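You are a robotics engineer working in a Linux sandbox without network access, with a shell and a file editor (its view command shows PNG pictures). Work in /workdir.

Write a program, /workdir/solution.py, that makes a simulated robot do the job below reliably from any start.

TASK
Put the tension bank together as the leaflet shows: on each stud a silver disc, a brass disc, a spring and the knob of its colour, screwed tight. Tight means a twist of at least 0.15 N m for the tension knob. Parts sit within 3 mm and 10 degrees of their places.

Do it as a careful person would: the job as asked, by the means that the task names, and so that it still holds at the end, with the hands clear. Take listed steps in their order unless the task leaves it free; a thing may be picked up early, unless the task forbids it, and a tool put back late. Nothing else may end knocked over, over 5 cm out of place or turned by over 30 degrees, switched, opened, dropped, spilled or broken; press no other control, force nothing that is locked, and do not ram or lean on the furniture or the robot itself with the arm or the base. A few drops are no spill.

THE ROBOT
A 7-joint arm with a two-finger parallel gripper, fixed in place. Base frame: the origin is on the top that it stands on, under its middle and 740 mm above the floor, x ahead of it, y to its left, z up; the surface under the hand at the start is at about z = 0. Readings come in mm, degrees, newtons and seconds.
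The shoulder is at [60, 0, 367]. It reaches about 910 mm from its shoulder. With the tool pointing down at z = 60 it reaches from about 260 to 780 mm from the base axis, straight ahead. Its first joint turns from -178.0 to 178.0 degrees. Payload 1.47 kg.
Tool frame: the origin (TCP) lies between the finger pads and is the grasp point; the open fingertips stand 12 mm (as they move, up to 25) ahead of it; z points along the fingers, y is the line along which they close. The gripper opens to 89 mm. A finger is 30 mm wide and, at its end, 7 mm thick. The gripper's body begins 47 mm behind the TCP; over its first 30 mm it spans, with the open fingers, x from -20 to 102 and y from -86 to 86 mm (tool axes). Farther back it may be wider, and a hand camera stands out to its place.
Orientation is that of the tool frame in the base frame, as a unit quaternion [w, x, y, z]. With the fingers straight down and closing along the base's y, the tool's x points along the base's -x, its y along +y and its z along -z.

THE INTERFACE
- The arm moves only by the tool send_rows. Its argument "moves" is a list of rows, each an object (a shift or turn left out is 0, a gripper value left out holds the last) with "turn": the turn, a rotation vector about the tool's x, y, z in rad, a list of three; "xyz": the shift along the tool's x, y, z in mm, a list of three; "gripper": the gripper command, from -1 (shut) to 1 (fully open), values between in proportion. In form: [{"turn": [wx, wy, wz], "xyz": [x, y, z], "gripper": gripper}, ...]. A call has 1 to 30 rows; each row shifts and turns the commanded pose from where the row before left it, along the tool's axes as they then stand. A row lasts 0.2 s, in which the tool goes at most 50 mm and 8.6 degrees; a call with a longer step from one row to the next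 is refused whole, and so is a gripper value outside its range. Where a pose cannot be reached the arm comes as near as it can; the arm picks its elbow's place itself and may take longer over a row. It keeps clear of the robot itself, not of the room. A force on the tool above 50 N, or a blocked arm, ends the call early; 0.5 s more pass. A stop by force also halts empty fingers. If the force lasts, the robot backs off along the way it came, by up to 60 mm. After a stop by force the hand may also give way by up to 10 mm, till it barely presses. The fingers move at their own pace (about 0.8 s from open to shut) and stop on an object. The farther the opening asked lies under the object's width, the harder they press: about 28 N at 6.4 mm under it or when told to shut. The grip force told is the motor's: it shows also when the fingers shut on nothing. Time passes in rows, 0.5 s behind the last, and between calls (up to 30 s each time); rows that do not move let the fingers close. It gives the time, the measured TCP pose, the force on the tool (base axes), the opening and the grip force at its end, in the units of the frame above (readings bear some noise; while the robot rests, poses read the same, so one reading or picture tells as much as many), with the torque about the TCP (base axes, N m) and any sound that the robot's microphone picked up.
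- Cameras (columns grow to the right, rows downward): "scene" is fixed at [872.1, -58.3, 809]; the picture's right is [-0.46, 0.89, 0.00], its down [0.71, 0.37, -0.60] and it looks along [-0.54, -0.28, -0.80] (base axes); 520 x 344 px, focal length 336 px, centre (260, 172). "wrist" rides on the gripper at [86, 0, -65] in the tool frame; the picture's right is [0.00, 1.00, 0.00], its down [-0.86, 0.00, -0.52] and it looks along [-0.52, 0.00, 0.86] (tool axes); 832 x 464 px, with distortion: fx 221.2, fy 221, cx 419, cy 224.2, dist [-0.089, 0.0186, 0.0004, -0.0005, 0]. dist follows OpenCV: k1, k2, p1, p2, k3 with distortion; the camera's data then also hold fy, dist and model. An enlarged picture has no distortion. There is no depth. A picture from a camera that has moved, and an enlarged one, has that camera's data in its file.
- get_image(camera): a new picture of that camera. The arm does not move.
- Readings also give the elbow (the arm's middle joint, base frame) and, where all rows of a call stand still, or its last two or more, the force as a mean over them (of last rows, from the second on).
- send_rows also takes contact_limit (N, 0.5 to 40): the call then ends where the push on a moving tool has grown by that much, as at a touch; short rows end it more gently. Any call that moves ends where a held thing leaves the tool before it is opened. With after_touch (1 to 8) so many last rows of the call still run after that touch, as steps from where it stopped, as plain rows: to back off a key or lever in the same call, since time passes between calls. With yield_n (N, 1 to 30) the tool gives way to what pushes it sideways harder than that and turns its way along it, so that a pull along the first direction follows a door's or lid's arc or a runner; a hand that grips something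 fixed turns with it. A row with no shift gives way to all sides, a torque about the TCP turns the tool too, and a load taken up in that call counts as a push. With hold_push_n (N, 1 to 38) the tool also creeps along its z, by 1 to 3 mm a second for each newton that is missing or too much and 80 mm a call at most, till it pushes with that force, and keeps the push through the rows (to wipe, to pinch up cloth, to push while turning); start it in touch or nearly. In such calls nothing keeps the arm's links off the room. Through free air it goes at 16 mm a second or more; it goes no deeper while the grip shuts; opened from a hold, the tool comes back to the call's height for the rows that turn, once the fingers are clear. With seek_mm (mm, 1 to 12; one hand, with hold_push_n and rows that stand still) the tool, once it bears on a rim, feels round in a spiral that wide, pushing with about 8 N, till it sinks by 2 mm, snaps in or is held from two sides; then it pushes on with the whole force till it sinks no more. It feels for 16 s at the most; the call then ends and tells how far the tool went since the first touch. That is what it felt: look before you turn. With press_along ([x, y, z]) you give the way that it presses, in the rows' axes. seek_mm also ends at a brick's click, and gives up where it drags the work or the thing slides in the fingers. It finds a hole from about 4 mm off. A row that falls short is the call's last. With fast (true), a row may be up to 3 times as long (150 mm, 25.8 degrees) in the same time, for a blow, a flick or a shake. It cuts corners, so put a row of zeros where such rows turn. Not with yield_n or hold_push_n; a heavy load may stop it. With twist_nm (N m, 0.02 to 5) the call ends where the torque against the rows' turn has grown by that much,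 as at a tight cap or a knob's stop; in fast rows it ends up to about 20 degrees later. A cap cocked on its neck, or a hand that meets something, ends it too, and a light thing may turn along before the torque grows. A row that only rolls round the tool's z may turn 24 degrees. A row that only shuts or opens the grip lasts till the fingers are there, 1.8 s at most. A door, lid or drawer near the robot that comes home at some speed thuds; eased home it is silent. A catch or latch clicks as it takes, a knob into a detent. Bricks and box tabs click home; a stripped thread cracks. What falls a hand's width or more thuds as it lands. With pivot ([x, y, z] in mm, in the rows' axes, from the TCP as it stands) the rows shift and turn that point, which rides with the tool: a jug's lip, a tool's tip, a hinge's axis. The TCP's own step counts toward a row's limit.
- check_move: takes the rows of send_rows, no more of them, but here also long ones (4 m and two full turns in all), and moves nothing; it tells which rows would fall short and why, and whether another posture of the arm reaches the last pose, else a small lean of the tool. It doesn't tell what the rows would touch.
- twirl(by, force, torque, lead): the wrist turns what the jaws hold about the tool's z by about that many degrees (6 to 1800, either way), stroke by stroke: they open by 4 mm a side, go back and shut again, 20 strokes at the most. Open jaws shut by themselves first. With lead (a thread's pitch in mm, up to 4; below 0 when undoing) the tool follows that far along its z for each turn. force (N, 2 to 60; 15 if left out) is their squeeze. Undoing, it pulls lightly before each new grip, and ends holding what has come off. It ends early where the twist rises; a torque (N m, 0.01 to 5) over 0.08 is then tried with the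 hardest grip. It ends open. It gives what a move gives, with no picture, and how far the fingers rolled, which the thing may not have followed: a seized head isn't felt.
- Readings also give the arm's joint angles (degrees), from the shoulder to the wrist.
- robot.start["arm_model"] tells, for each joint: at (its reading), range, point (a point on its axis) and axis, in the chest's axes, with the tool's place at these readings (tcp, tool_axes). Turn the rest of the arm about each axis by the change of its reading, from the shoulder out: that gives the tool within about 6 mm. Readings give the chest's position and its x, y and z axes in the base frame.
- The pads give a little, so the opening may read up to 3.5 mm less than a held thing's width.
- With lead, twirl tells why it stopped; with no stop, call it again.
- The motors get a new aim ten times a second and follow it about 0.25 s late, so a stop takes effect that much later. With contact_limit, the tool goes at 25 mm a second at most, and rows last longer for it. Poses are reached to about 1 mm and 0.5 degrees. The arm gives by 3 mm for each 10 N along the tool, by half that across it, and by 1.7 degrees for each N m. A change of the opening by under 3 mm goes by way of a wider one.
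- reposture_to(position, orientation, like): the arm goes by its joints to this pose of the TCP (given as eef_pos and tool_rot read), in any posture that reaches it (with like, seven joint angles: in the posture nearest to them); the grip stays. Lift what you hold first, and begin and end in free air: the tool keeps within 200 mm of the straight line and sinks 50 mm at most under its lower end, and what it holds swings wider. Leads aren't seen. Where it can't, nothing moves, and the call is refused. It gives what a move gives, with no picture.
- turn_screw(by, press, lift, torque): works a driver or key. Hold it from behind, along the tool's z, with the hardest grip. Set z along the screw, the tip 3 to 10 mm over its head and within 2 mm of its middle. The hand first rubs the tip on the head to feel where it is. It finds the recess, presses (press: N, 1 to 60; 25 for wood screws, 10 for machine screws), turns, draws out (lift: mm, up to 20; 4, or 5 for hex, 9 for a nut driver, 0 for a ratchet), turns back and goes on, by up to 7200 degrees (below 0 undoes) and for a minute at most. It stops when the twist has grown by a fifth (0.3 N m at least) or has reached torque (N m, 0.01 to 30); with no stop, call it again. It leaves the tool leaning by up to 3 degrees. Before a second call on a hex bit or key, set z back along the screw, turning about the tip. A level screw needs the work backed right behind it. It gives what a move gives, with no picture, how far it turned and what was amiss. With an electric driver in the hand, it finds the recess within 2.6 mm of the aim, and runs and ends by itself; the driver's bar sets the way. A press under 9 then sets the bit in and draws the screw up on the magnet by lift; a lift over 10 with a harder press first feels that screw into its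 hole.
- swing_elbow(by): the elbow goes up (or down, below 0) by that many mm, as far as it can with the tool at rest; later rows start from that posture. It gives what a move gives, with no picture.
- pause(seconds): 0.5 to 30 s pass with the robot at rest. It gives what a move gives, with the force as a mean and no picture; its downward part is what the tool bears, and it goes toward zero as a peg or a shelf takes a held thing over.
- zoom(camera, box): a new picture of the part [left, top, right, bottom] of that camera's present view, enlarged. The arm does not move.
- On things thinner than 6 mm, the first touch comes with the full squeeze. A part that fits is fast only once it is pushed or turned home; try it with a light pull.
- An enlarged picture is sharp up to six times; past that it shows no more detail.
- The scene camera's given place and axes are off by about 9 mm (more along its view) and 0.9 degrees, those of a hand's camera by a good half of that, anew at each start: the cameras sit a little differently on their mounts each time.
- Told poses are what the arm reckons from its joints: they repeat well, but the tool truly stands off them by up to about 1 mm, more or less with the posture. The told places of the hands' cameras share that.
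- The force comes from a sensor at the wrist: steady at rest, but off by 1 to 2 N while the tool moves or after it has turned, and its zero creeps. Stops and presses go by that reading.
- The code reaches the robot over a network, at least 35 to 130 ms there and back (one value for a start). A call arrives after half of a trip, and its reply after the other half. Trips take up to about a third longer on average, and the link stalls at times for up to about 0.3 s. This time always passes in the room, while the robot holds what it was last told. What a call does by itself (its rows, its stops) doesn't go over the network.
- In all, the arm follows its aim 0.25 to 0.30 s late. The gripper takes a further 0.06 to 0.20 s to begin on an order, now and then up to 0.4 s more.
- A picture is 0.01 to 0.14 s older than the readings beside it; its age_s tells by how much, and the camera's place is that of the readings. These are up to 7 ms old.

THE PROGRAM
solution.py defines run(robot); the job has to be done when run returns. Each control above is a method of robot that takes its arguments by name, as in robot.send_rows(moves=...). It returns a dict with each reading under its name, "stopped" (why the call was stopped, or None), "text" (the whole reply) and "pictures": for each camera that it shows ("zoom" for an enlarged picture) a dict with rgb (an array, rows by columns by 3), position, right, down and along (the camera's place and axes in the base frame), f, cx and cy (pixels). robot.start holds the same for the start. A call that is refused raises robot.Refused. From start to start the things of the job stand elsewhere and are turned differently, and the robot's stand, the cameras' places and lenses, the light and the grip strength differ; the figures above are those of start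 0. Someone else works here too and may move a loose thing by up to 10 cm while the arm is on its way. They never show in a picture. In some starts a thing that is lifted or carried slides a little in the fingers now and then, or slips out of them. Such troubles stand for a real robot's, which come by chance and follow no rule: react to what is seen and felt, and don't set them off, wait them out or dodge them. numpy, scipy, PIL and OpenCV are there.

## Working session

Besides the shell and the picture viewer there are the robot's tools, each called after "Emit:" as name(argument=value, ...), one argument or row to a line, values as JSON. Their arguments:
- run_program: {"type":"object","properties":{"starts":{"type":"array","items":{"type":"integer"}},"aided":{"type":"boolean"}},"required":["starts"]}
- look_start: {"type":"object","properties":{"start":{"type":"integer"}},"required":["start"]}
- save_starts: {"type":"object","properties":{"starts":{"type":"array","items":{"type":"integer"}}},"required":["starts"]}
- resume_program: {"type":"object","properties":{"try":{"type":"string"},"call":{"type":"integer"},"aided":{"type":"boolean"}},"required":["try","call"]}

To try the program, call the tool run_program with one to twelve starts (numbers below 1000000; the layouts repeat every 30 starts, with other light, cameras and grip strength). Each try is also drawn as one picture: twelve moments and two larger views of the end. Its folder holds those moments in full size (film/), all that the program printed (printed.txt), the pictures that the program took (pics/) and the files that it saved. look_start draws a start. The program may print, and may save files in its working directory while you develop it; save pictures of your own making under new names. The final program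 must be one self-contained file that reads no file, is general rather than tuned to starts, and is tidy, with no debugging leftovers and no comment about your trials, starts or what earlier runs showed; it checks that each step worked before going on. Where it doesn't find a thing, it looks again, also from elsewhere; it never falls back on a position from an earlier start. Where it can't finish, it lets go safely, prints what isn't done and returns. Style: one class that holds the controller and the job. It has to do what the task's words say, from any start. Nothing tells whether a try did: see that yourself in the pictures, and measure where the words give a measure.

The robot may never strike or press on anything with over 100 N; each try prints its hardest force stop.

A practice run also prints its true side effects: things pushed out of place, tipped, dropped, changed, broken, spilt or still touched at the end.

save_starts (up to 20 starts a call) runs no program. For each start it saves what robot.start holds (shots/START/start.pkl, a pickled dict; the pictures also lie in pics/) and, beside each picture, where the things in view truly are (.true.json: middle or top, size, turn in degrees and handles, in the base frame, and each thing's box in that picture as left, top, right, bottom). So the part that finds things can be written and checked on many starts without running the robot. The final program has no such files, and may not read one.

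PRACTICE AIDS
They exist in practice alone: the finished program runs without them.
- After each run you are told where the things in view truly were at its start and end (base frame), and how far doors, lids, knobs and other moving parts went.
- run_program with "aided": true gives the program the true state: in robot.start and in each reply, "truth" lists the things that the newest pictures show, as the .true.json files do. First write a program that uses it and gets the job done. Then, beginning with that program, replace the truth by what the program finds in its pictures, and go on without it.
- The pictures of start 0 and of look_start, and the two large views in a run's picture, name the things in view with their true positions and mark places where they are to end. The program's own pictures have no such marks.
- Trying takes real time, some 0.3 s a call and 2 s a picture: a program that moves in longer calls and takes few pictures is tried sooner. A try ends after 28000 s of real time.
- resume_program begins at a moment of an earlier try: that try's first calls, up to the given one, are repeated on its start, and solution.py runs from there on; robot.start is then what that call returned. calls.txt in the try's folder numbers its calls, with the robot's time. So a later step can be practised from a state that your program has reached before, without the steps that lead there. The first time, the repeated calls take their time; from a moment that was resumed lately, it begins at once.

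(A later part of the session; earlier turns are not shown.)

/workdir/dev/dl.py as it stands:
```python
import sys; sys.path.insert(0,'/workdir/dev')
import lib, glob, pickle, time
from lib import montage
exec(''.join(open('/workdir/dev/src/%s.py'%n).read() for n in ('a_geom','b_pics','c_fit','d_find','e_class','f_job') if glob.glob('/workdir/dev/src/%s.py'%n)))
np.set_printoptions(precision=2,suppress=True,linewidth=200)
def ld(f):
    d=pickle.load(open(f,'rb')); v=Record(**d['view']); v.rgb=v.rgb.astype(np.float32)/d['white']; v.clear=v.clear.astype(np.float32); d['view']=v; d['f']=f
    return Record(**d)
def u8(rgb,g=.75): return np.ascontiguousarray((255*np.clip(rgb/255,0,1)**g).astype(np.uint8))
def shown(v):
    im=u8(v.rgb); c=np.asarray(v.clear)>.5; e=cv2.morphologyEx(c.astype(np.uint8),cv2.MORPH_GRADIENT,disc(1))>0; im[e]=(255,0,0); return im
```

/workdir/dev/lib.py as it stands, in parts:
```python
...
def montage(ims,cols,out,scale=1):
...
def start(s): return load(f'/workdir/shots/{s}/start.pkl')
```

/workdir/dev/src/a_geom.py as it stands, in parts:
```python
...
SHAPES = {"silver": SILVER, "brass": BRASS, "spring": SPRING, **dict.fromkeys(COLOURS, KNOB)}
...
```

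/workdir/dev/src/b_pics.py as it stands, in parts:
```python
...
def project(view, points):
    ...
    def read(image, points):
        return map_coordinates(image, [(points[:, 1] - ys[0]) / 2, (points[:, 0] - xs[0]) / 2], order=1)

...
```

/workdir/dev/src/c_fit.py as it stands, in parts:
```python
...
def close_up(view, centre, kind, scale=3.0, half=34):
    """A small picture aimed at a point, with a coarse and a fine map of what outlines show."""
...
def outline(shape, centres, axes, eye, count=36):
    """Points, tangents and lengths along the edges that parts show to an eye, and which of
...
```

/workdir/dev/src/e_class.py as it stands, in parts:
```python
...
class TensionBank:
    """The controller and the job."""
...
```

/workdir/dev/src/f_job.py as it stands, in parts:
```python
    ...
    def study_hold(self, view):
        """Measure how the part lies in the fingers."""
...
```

```bash
cd /workdir && sed -n 1,135p runs/013_start1/log.txt | grep -v '^    ' | cut -c1-250
```

```text
  #2 send_rows t6 [408.7 -26.5 215.7] q [29 -19 -35 154 -18 38 13] w88.8 F [2.2 -0.2 0.1] 
  #3 swing_elbow t8 [408.7 -26.3 215.8] q [4 -16 -8 155 -4 36 3] w88.8 F [2.4 0.2 0.1] out of reach, approached as far as the arm can: row 1
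  #4 send_rows t9 [408.8 -26.3 216.0] q [4 -16 -8 155 -4 36 3] w88.8 F [2.3 0.1 0.1] 
 pic 1 calibrate [409 -26 215 -4 5]
  #7 send_rows t10 [429.5 -31.4 199.3] q [4 -6 -9 148 -1 39 1] w88.8 F [2.1 0.1 0.0] 
 pic 2 calibrate [429 -32 199 -5 0]
  #10 send_rows t14 [389.5 101.2 125.8] q [10 3 8 153 -11 26 121] w88.8 F [1.7 -0.2 0.1] 
 pic 3 calibrate [390 102 126 -92 5]
  #13 send_rows t16 [524.6 -57.5 125.5] q [-7 19 1 131 -10 29 76] w88.8 F [1.6 0.0 0.3] 
 pic 4 calibrate [525 -57 126 -73 5]
  #16 send_rows t20 [384.0 -72.5 100.4] q [-45 17 4 161 -70 -23 3] w88.8 F [1.8 -0.4 -0.1] 
 pic 5 calibrate [384 -72 100 25 25]
  #19 send_rows t23 [452.6 -33.8 141.4] q [20 54 -42 89 -148 -71 154] w88.8 F [2.7 0.5 0.4] 
  #20 swing_elbow t24 [452.9 -33.7 141.7] q [9 49 -23 88 -163 -67 166] w88.8 F [3.0 0.2 -0.1] out of reach, approached as far as the arm can: row 1
  #21 send_rows t26 [452.6 -33.7 141.5] q [9 49 -23 88 -163 -67 166] w88.8 F [3.2 0.4 -0.1] 
 pic 6 calibrate [453 -34 141 -5 -20]
  #24 send_rows t29 [364.4 -10.2 125.9] q [12 18 -24 135 -155 -30 79] w88.8 F [2.1 0.1 -0.1] 
  #25 swing_elbow t30 [364.6 -10.3 125.9] q [12 18 -24 135 -155 -30 79] w88.8 F [2.1 0.2 -0.2] out of reach, approached as far as the arm can: row 1
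  #26 send_rows t31 [364.6 -10.3 125.9] q [12 18 -24 135 -155 -30 79] w88.8 F [2.2 0.2 -0.1] 
 pic 7 calibrate [364 -10 126 68 5]
  #29 send_rows t33 [537.7 -171.6 126.0] q [-12 54 -20 74 -156 -58 55] w88.8 F [1.7 0.2 -0.3] 
 pic 8 calibrate [538 -172 126 87 5]
BANK [481.2 -7.6 0.0] -45.12 [83.1 -5.9 -64.2] 0.15
  #32 send_rows t36 [472.8 -25.0 314.2] q [-26 8 -12 132 -112 -57 50] w88.8 F [0.8 -0.5 -0.7] 
 pic 9 measure_leaflet [472 -25 315 45 50]
LEAF {'origin': array([-18.04, 158.54,   0.  ]), 'yaw': np.float64(1.8812675239572925), 'lean': np.float64(28.637260395568678), 'width': 428.0} 0.5332090280058936
  #35 send_rows t41 [288.1 210.1 218.5] q [147 32 -118 150 -131 -35 148] w88.8 F [1.9 -0.3 -0.3] 
  #36 swing_elbow t42 [289.0 209.1 219.3] q [156 24 -122 147 -146 -30 164] w88.8 F [1.9 -0.1 -0.5] out of reach, approached as far as the arm can: row 1
  #37 send_rows t43 [288.9 209.1 219.4] q [156 24 -122 147 -146 -30 164] w88.8 F [1.8 -0.2 -0.5] 
 pic 10 scan [289 209 218 24 20]
  #40 send_rows t49 [435.8 -0.7 232.5] q [64 25 -80 124 -141 -47 140] w88.8 F [2.3 -0.4 -0.2] 
  #41 swing_elbow t51 [435.5 -0.6 232.6] q [50 14 -58 122 -160 -42 158] w88.8 F [2.2 -0.2 -0.3] out of reach, approached as far as the arm can: row 1
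  #42 send_rows t52 [435.4 -0.6 232.4] q [50 14 -58 122 -160 -42 158] w88.8 F [2.1 -0.2 -0.3] 
 pic 11 scan [435 -0 232 1 10]
  check would fall short: row 7 (row 7: joint 7 at its end (1 is at the shoulder); short by 28.0 mm and 3.0 degrees; another posture of the arm reaches the last pose)
  check would fall short: row 10 (row 10: joint 7 at its end (1 is at the shoulder); short by 32.0 mm and 2.0 degrees; another posture of the arm reaches the last pose)
  check would fall short: row 13 (row 13: joint 7 at its end (1 is at the shoulder); short by 27.0 mm and 1.0 degrees; another posture of the arm reaches the last pose)
  check would fall short: row 6, 7 (row 6: joint 7 at its end (1 is at the shoulder); short by 16.0 mm and 2.0 degrees; another posture of the arm reaches the last pose
  check would fall short: row 10, 11 (row 10: joint 6, 7 at its end (1 is at the shoulder); short by 30.0 mm and 2.0 degrees; another posture of the arm reaches the las
  check would fall short: row 14, 15 (row 14: joint 7 at its end (1 is at the shoulder); short by 38.0 mm and 1.0 degrees; another posture of the arm reaches the last p
  #51 send_rows t56 [645.2 -104.1 218.9] q [16 52 -52 76 -128 -54 146] w88.8 F [2.0 0.0 -0.5] 
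  #52 swing_elbow t58 [644.6 -104.8 219.2] q [5 45 -30 74 -150 -48 159] w88.8 F [2.1 -0.2 -0.2] out of reach, approached as far as the arm can: row 1
  #53 send_rows t59 [644.5 -104.7 218.9] q [5 45 -30 74 -149 -48 159] w88.8 F [2.1 -0.1 -0.1] 
 pic 12 scan [645 -104 218 -10 20]
  #56 send_rows t65 [469.7 -289.7 232.9] q [-5 39 -48 91 -144 -56 151] w88.8 F [2.0 -0.2 -0.2] 
  #57 swing_elbow t66 [470.0 -289.4 233.0] q [-12 35 -36 90 -153 -53 158] w88.8 F [2.2 -0.1 0.0] out of reach, approached as far as the arm can: row 1
  #58 send_rows t67 [469.8 -289.5 232.7] q [-12 35 -36 90 -153 -53 158] w88.8 F [2.3 -0.2 -0.3] 
 pic 13 scan [470 -289 232 -35 10]
  #61 send_rows t70 [289.9 -119.8 232.3] q [86 24 -130 148 -147 -43 138] w88.8 F [2.4 -0.4 -0.3] 
  #62 swing_elbow t71 [289.9 -119.5 232.1] q [124 14 -157 146 -169 -38 165] w88.8 F [2.3 -0.3 -0.3] out of reach, approached as far as the arm can: row 1
  #63 send_rows t72 [289.9 -119.5 232.2] q [124 14 -157 146 -169 -38 165] w88.8 F [2.2 -0.2 -0.2] 
 pic 14 scan [290 -120 232 -26 10]
  #66 send_rows t80 [205.4 -55.7 218.1] q [56 22 -108 152 -149 -60 -5] w88.8 F [1.3 0.0 -0.2] 
  #67 swing_elbow t81 [205.7 -56.1 217.9] q [75 9 -121 150 -160 -55 11] w88.8 F [1.0 0.0 -0.2] out of reach, approached as far as the arm can: row 1
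  #68 send_rows t82 [205.6 -56.0 218.0] q [75 9 -120 150 -160 -55 11] w88.8 F [0.7 -0.1 -0.1] 
 pic 15 scan [206 -56 218 108 20]
SURVEY ['blue', 'brass', 'brass', 'brass', 'brass', 'green', 'red', 'silver', 'silver', 'silver', 'silver', 'spring', 'spring', 'spring', 'spring', 'yellow']
MOUNT silver 0
  #71 send_rows t87 [318.3 197.3 119.6] q [97 46 -77 141 -108 -48 108] w88.8 F [2.2 0.0 0.0] 
  #72 swing_elbow t88 [320.6 192.4 119.8] q [63 20 -35 134 -153 -27 149] w88.8 F [2.2 0.2 0.2] out of reach, approached as far as the arm can: row 1 | the forearm leant on something, up to 23 N
  #73 send_rows t89 [320.6 191.9 120.1] q [64 20 -35 134 -153 -27 150] w88.8 F [2.2 0.2 0.0] the forearm leant on something, up to 24 N
SETBACK <run_path>.Setback: a move ended early (it fell short)
  #74 send_rows t90 [320.6 191.9 120.1] q [64 20 -35 134 -153 -27 150] w88.8 F [2.1 0.2 0.0] the forearm leant on something, up to 24 N
MOUNT silver 0
  #76 send_rows t92 [295.2 142.8 120.5] q [48 12 -26 143 -157 -24 113] w88.8 F [1.9 0.0 -0.1] the forearm leant on something, up to 24 N
SETBACK <run_path>.Setback: a move ended early (it fell short)
  #77 send_rows t93 [295.4 142.9 120.5] q [48 12 -26 143 -157 -24 113] w88.8 F [2.0 -0.1 0.1] 
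MOUNT silver 0
  #79 send_rows t95 [358.9 158.8 121.6] q [58 23 -39 131 -148 -29 145] w88.8 F [2.1 -0.2 0.0] 
  #80 swing_elbow t96 [358.7 158.8 121.7] q [58 23 -39 131 -148 -29 145] w88.8 F [2.2 -0.3 0.1] out of reach, approached as far as the arm can: row 1
  #81 send_rows t97 [358.7 158.8 121.6] q [58 23 -39 131 -148 -29 145] w88.8 F [2.0 -0.3 0.0] 
 pic 16 examine [359 159 121 29 5]
A silver [403.6 190.0 18.5] ax[0.00 0.00 1.00] s0.73
  #84 send_rows t100 [358.7 158.8 121.6] q [58 23 -39 131 -148 -29 145] w49.9 F [2.0 0.0 -0.1] 
  #85 send_rows t101 [401.9 189.1 72.9] q [51 36 -32 120 -139 -29 139] w49.9 F [2.0 -0.1 -0.2] 
  #86 swing_elbow t102 [402.0 189.6 73.2] q [38 34 -13 117 -162 -26 162] w49.9 F [2.1 0.0 0.1] out of reach, approached as far as the arm can: row 1
  #87 send_rows t104 [401.8 189.4 73.0] q [38 34 -13 117 -162 -26 162] w49.9 F [2.0 -0.2 0.0] 
GRASP silver [403.6 190.0 18.5] ax[0.00 0.00 1.00] s0.73 [402.3 189.2 35.0 28.9 5.0] (50, True)
 pic 17 pick [402 189 73 29 5]
GRASP silver [403.5 190.3 18.5] ax[0.00 0.00 1.00] s0.73 [402.2 189.5 35.0 29.0 5.0] (50, False)
  #89 send_rows t105 [402.2 189.0 59.0] q [37 36 -13 117 -161 -24 161] w49.9 F [1.9 -0.1 0.0] 
  #90 send_rows t108 [402.8 189.5 35.0] q [42 40 -22 118 -142 -23 143] w49.9 F [-0.3 0.2 -0.4] 
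  #91 send_rows t110 [402.7 189.5 35.0] q [42 40 -22 118 -142 -23 143] w30.8 F [-0.2 -0.1 -0.1] 
  #92 send_rows t111 [402.4 189.4 43.0] q [43 39 -23 118 -143 -24 143] w30.8 F [-0.3 -0.1 -0.5] 
  #94 send_rows t114 [411.0 61.3 124.4] q [42 26 -42 128 -145 -32 144] w30.8 F [-0.2 0.3 -0.5] 
  #95 swing_elbow t115 [411.3 61.7 124.4] q [30 23 -26 126 -159 -30 158] w30.8 F [0.0 0.0 -0.3] out of reach, approached as far as the arm can: row 1
  #96 send_rows t116 [411.2 61.5 124.3] q [30 23 -26 126 -158 -30 158] w30.8 F [0.0 -0.2 -0.5] 
 pic 18 thread_on [411 61 124 10 5]
HOLD silver [-0.4 -0.0 16.5] ax[0.09 -0.00 -1.00] s0.00 -> silver [-0.5 -0.2 16.2] ax[0.08 -0.01 -1.00] s0.00 [0.50 0.28 0.37 0.44 0.38 0.35 0.28 0.37 0.44 0.28 0.32]
SHIFT [0.30 -0.23 -0.00]
  #98 send_rows t118 [411.8 61.3 90.4] q [29 28 -27 127 -149 -26 148] w30.8 F [-0.3 -0.3 -0.5] 
  #99 send_rows t120 [411.7 61.1 84.3] q [30 29 -29 127 -145 -25 144] w30.8 F [0.0 0.1 -0.1] stopped in row 7: the force on the tool changed by as much as was asked; the commanded pose now lies on the row's line, as far along as the tool got
  #100 send_rows t121 [412.0 60.8 124.0] q [39 26 -38 127 -148 -31 146] w30.8 F [0.2 0.2 0.0] 
 pic 19 thread_on [412 61 124 10 5]
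HOLD silver [-0.5 -0.2 16.2] ax[0.08 -0.01 -1.00] s0.00 -> silver [-0.6 -0.1 16.2] ax[0.09 -0.02 -1.00] s0.00 [0.49 0.21 0.37 0.43 0.19 0.34 0.23 0.37 0.43 0.30 0.32]
SHIFT [0.24 -0.29 -0.00]
  #102 send_rows t123 [412.0 60.9 90.6] q [34 29 -33 128 -142 -27 140] w30.8 F [0.2 0.2 0.0] 
  #103 send_rows t125 [411.8 60.9 84.5] q [33 30 -33 128 -141 -26 140] w30.8 F [-0.3 0.2 -0.1] stopped in row 7: the force on the tool changed by as much as was asked; the commanded pose now lies on the row's line, as far along as the tool got
  #104 send_rows t126 [411.9 60.9 123.7] q [41 26 -40 128 -146 -31 145] w30.8 F [-0.1 0.0 -0.5] 
 pic 20 thread_on [412 61 124 10 5]
HOLD silver [-0.6 -0.1 16.2] ax[0.09 -0.02 -1.00] s0.00 -> silver [-0.6 -0.2 16.2] ax[0.09 -0.01 -1.00] s0.00 [0.50 0.24 0.38 0.45 0.26 0.36 0.23 0.38 0.45 0.28 0.29]
SHIFT [0.79 -0.57 -0.00]
  #106 send_rows t128 [412.5 60.2 91.0] q [35 29 -35 128 -140 -27 139] w30.8 F [0.0 -0.1 -0.3] 
  #107 send_rows t130 [412.6 60.7 85.1] q [34 30 -34 128 -139 -26 138] w30.8 F [0.1 0.3 0.2] stopped in row 7: the force on the tool changed by as much as was asked; the commanded pose now lies on the row's line, as far along as the tool got
  #108 send_rows t131 [413.0 60.2 124.1] q [41 26 -41 127 -145 -32 143] w30.8 F [0.3 0.2 -0.4] 
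 pic 21 thread_on [412 61 124 10 5]
HOLD silver [-0.6 -0.2 16.2] ax[0.09 -0.01 -1.00] s0.00 -> silver [-0.7 -0.1 16.3] ax[0.09 -0.02 -1.00] s0.00 [0.50 0.23 0.38 0.44 0.38 0.33 0.23 0.38 0.44 0.29 0.33]
SHIFT [0.46 -0.58 -0.00]
  #110 send_rows t132 [411.8 60.6 90.7] q [36 30 -36 128 -139 -28 138] w30.8 F [0.0 -0.1 -0.1] 
  #111 send_rows t134 [411.8 60.8 84.4] q [35 31 -35 128 -138 -27 137] w30.8 F [-0.4 -0.3 -0.3] stopped in row 7: the force on the tool changed by as much as was asked; the commanded pose now lies on the row's line, as far along as the tool got
  #112 send_rows t136 [412.9 60.3 123.6] q [43 27 -43 128 -143 -32 142] w30.8 F [-0.1 -0.3 -0.4] 
 pic 22 thread_on [412 61 124 10 5]
HOLD silver [-0.7 -0.1 16.3] ax[0.09 -0.02 -1.00] s0.00 -> silver [-0.6 -0.1 16.2] ax[0.09 -0.02 -1.00] s0.00 [0.53 0.24 0.40 0.47 0.41 0.33 0.24 0.40 0.47 0.29 0.33]
SHIFT [1.02 -0.69 -0.00]
  #114 send_rows t138 [412.7 60.7 90.9] q [37 30 -38 129 -138 -28 136] w30.8 F [0.4 -0.1 0.0] 
  #115 send_rows t139 [412.6 60.8 85.0] q [36 31 -37 129 -136 -27 135] w30.8 F [-0.3 0.3 0.0] stopped in row 6: the force on the tool changed by as much as was asked; the commanded pose now lies on the row's line, as far along as the tool got
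  #116 send_rows t140 [413.3 60.5 124.0] q [44 27 -45 128 -142 -33 141] w30.8 F [0.0 -0.2 -0.2] 
SETBACK <run_path>.Setback: a silver disc would not go on to its stud
  #117 send_rows t141 [413.2 60.5 124.0] q [44 27 -45 128 -142 -33 141] w30.8 F [-0.2 0.0 0.0] 
```

View /workdir/runs/013_start1/film.png

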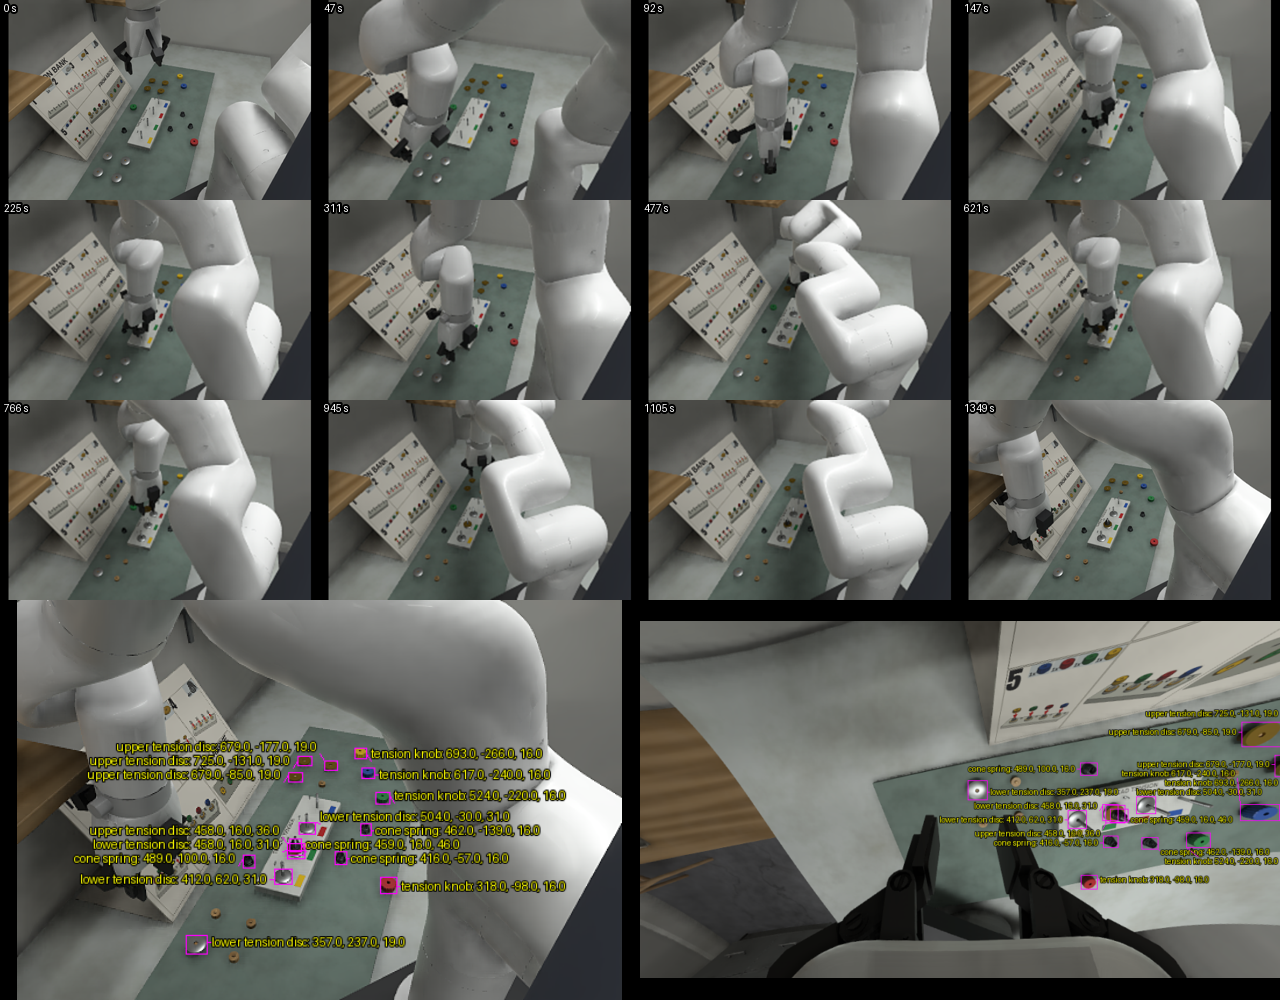

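```bash
cd /workdir && export OMP_NUM_THREADS=1 OPENBLAS_NUM_THREADS=1 && cat > dev/t_hold.py <<'E'
exec(open('/workdir/dev/dl.py').read())
from t_draw import draw
ims=[]
for r in sorted(glob.glob(sys.argv[1])):
    c=TensionBank(Record(start=lib.start(int(r.split('start')[1])%30)))
    last=None
    for f in sorted(glob.glob(r+'/v*.pkl'))[:int(sys.argv[2])]:
        d=ld(f)
        if d.tag!='thread_on' or last=='thread_on': last=d.tag; continue
        last=d.tag
        at,ax=d.view.tool; h=Record(**d.held); w=at+ax@h.centre
        u=min(d.truth,key=lambda u:np.linalg.norm(np.array(u['centre'])-w)); t=(np.array(u['centre'])-at)@ax
        b=h.centre.copy(); c.held=h; c.study_hold(d.view)
        print(f[-8:],h.kind,'exp',b,'fit',h.centre,h.axis,'true',t,{k:v for k,v in u.items() if k not in('name','centre','box')})
        ims.append(draw(d.view,Record(kind=h.kind,centre=at+ax@h.centre,axis=ax@h.axis),26))
montage(ims,7,'dev/m.png',1.1)
E
cat > dev/t_draw.py <<'E'
exec(open('/workdir/dev/dl.py').read())
def draw(v,p,half=34,scale=3):
    pt=close_up(v,p.centre,p.kind,scale,half); im=u8(pt.rgb)
    pts,_,sh,_=outline(SHAPES[p.kind],p.centre[None],p.axis[None],v.origin)
    for x,y in project(pt,pts[0][sh[0]]): cv2.circle(im,(int(round(x)),int(round(y))),0,(255,0,0),1)
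    return im
E
python3 dev/t_hold.py runs/013_start21 80; python3 - <<'E'
import sys; sys.path.insert(0,'dev'); import lib, pprint
for s in (0,21): pprint.pprint(lib.start(s)['arm_model'],width=200); print(lib.start(s)['chest position'],lib.start(s)['eef_pos'])
print(lib.start(0).keys())
E
```

```text
v018.pkl silver exp [-0.69  0.   17.21] fit [-0.45 -0.24 17.27] [ 0.09  0.01 -1.  ] true [-0.77  0.45 16.9 ] {'size': [32.0, 32.0, 5.0], 'yaw': -24.0, 'tilt': 1, 'foot_top_z': [105.0, 111.0]}
v022.pkl silver exp [-0.52  0.   16.72] fit [-0.56 -0.24 16.57] [ 0.09 -0.01 -1.  ] true [-0.64  0.61 16.31] {'size': [32.0, 32.0, 5.0], 'yaw': -27.0, 'tilt': 0, 'foot_top_z': [106.0, 111.0]}
v026.pkl silver exp [ 0.62  0.   16.42] fit [ 0.65 -0.17 16.37] [ 0.09 -0.01 -1.  ] true [ 0.98  0.44 16.44] {'size': [32.0, 32.0, 5.0], 'yaw': -27.0, 'tilt': 1, 'foot_top_z': [104.0, 110.0]}
v030.pkl silver exp [-0.3  -0.   16.64] fit [-0.46 -0.24 16.66] [ 0.09 -0.02 -1.  ] true [-0.98  0.69 16.28] {'size': [32.0, 32.0, 5.0], 'yaw': -28.0, 'tilt': 0, 'foot_top_z': [105.0, 111.0]}
v035.pkl brass exp [ 0.21 -0.   18.29] fit [ 0.1  -0.22 18.81] [ 0.07  0.   -1.  ] true [ 0.13  0.49 18.68] {'size': [32.0, 32.0, 5.0], 'yaw': 14.0, 'tilt': 1, 'foot_top_z': [104.0, 109.0]}
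v039.pkl brass exp [-0.39 -0.   19.78] fit [-1.   -0.29 20.82] [ 0.26  0.01 -0.97] true [-0.38  0.47 20.59] {'size': [32.0, 32.0, 5.0], 'yaw': 25.0, 'tilt': 1, 'foot_top_z': [104.0, 110.0]}
v044.pkl brass exp [ 4.55  0.   19.18] fit [ 4.38 -0.24 19.66] [ 0.07  0.   -1.  ] true [ 4.19  0.86 19.73] {'size': [32.0, 32.0, 5.0], 'yaw': 9.0, 'tilt': 1, 'foot_top_z': [104.0, 110.0]}
v049.pkl brass exp [ 0.03 -0.   18.67] fit [-0.37 -0.3  18.93] [ 0.07 -0.01 -1.  ] true [-0.78  0.53 19.2 ] {'size': [32.0, 32.0, 5.0], 'yaw': 3.0, 'tilt': 0, 'foot_top_z': [105.0, 110.0]}
v053.pkl spring exp [ 0.36  0.   20.11] fit [-3.19 -0.37 23.38] [-0.12  0.03 -0.99] true [-0.33  0.46 20.46] {'size': [22.0, 22.0, 16.0], 'yaw': -87.0, 'tilt': 0, 'foot_top_z': [104.0, 120.0]}
v058.pkl spring exp [-0.24  0.   19.96] fit [-0.65  0.09 20.49] [ 0.06 -0.02 -1.  ] true [-0.77  1.04 19.91] {'size': [22.0, 22.0, 16.0], 'yaw': -68.0, 'tilt': 3, 'foot_top_z': [104.0, 121.0]}
v062.pkl spring exp [ 5.16 -0.   18.2 ] fit [ 3.07 -0.29 19.84] [-0.19 -0.06 -0.98] true [ 5.03  0.44 18.1 ] {'size': [22.0, 22.0, 16.0], 'yaw': -98.0, 'tilt': 1, 'foot_top_z': [105.0, 121.0]}
v067.pkl spring exp [-0.63  0.   19.71] fit [-1.95 -0.33 25.26] [-0.13 -0.09 -0.99] true [-0.56  0.99 23.84] {'size': [22.0, 22.0, 16.0], 'yaw': -6.0, 'tilt': 2, 'foot_top_z': [101.0, 118.0]}
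v072.pkl yellow exp [ 0.07  0.   19.78] fit [-1.28 -0.39 18.64] [ 0.09  0.01 -1.  ] true [-0.85  1.04 18.  ] {'size': [28.0, 28.0, 16.0], 'yaw': 4.0, 'tilt': 0, 'foot_top_z': [106.0, 122.0]}
{'at': [-76.44, 0.48, 0.1, 114.37, 0.01, 65.16, 103.65],
 'axis': [[0.0, 0.0, 1.0], [0.9721, 0.2345, 0.0], [0.002, -0.0082, 1.0], [0.9717, 0.2362, 0.0], [0.2143, -0.8817, -0.4203], [0.9717, 0.2361, 0.0001], [0.0001, 0.0003, -1.0]],
 'point': [[60.0, 0.0, 0.0], [60.0, 0.0, 0.0], [60.6, -2.4, 293.0], [73.0, -53.4, 292.6], [154.1, -387.0, 219.0], [154.1, -387.0, 219.0], [172.0, -460.9, 121.9]],
 'range': [[-175.0, 175.0], [-116.0, 118.0], [-175.0, 175.0], [-3.0, 181.0], [-175.0, 175.0], [-95.0, 178.0], [-175.0, 175.0]],
 'slides': [False, False, False, False, False, False, False],
 'tcp': [172.0, -460.8, -27.9],
 'tool_axes': [[-1.0, -0.0001, -0.0001], [-0.0001, 1.0, 0.0003], [0.0001, 0.0003, -1.0]]}
[-0.1, 0.1, 367.1] [172.0, -460.9, 339.1]
{'at': [64.67, -2.77, 6.14, 127.26, 0.42, 55.59, -109.54],
 'axis': [[0.0, 0.0, 1.0], [-0.9038, 0.4279, 0.0], [-0.0207, -0.0438, 0.9988], [-0.9443, 0.3289, -0.0052], [0.2738, 0.7773, -0.5665], [-0.943, 0.3328, 0.0008], [-0.0013, -0.0013, -1.0]],
 'point': [[60.0, 0.0, 0.0], [60.0, 0.0, 0.0], [53.9, -12.8, 292.7], [71.2, 36.7, 295.2], [179.1, 344.5, 165.1], [179.1, 344.5, 165.1], [204.2, 416.0, 67.9]],
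 'range': [[-175.0, 175.0], [-116.0, 118.0], [-175.0, 175.0], [-3.0, 181.0], [-175.0, 175.0], [-95.0, 178.0], [-175.0, 175.0]],
 'slides': [False, False, False, False, False, False, False],
 'tcp': [204.0, 415.8, -81.9],
 'tool_axes': [[-1.0, -0.0018, 0.0013], [-0.0018, 1.0, -0.0013], [-0.0013, -0.0013, -1.0]]}
[0.0, -0.1, 366.8] [204.3, 415.8, 285.0]
dict_keys(['stopped', 'text', 't', 'eef_pos', 'tool_rot', 'force', 'wrist_torque', 'gripper_width', 'finger_force', 'joint angles', 'elbow', 'chest position', 'chest axes', 'pictures', 'arm_model'])
```

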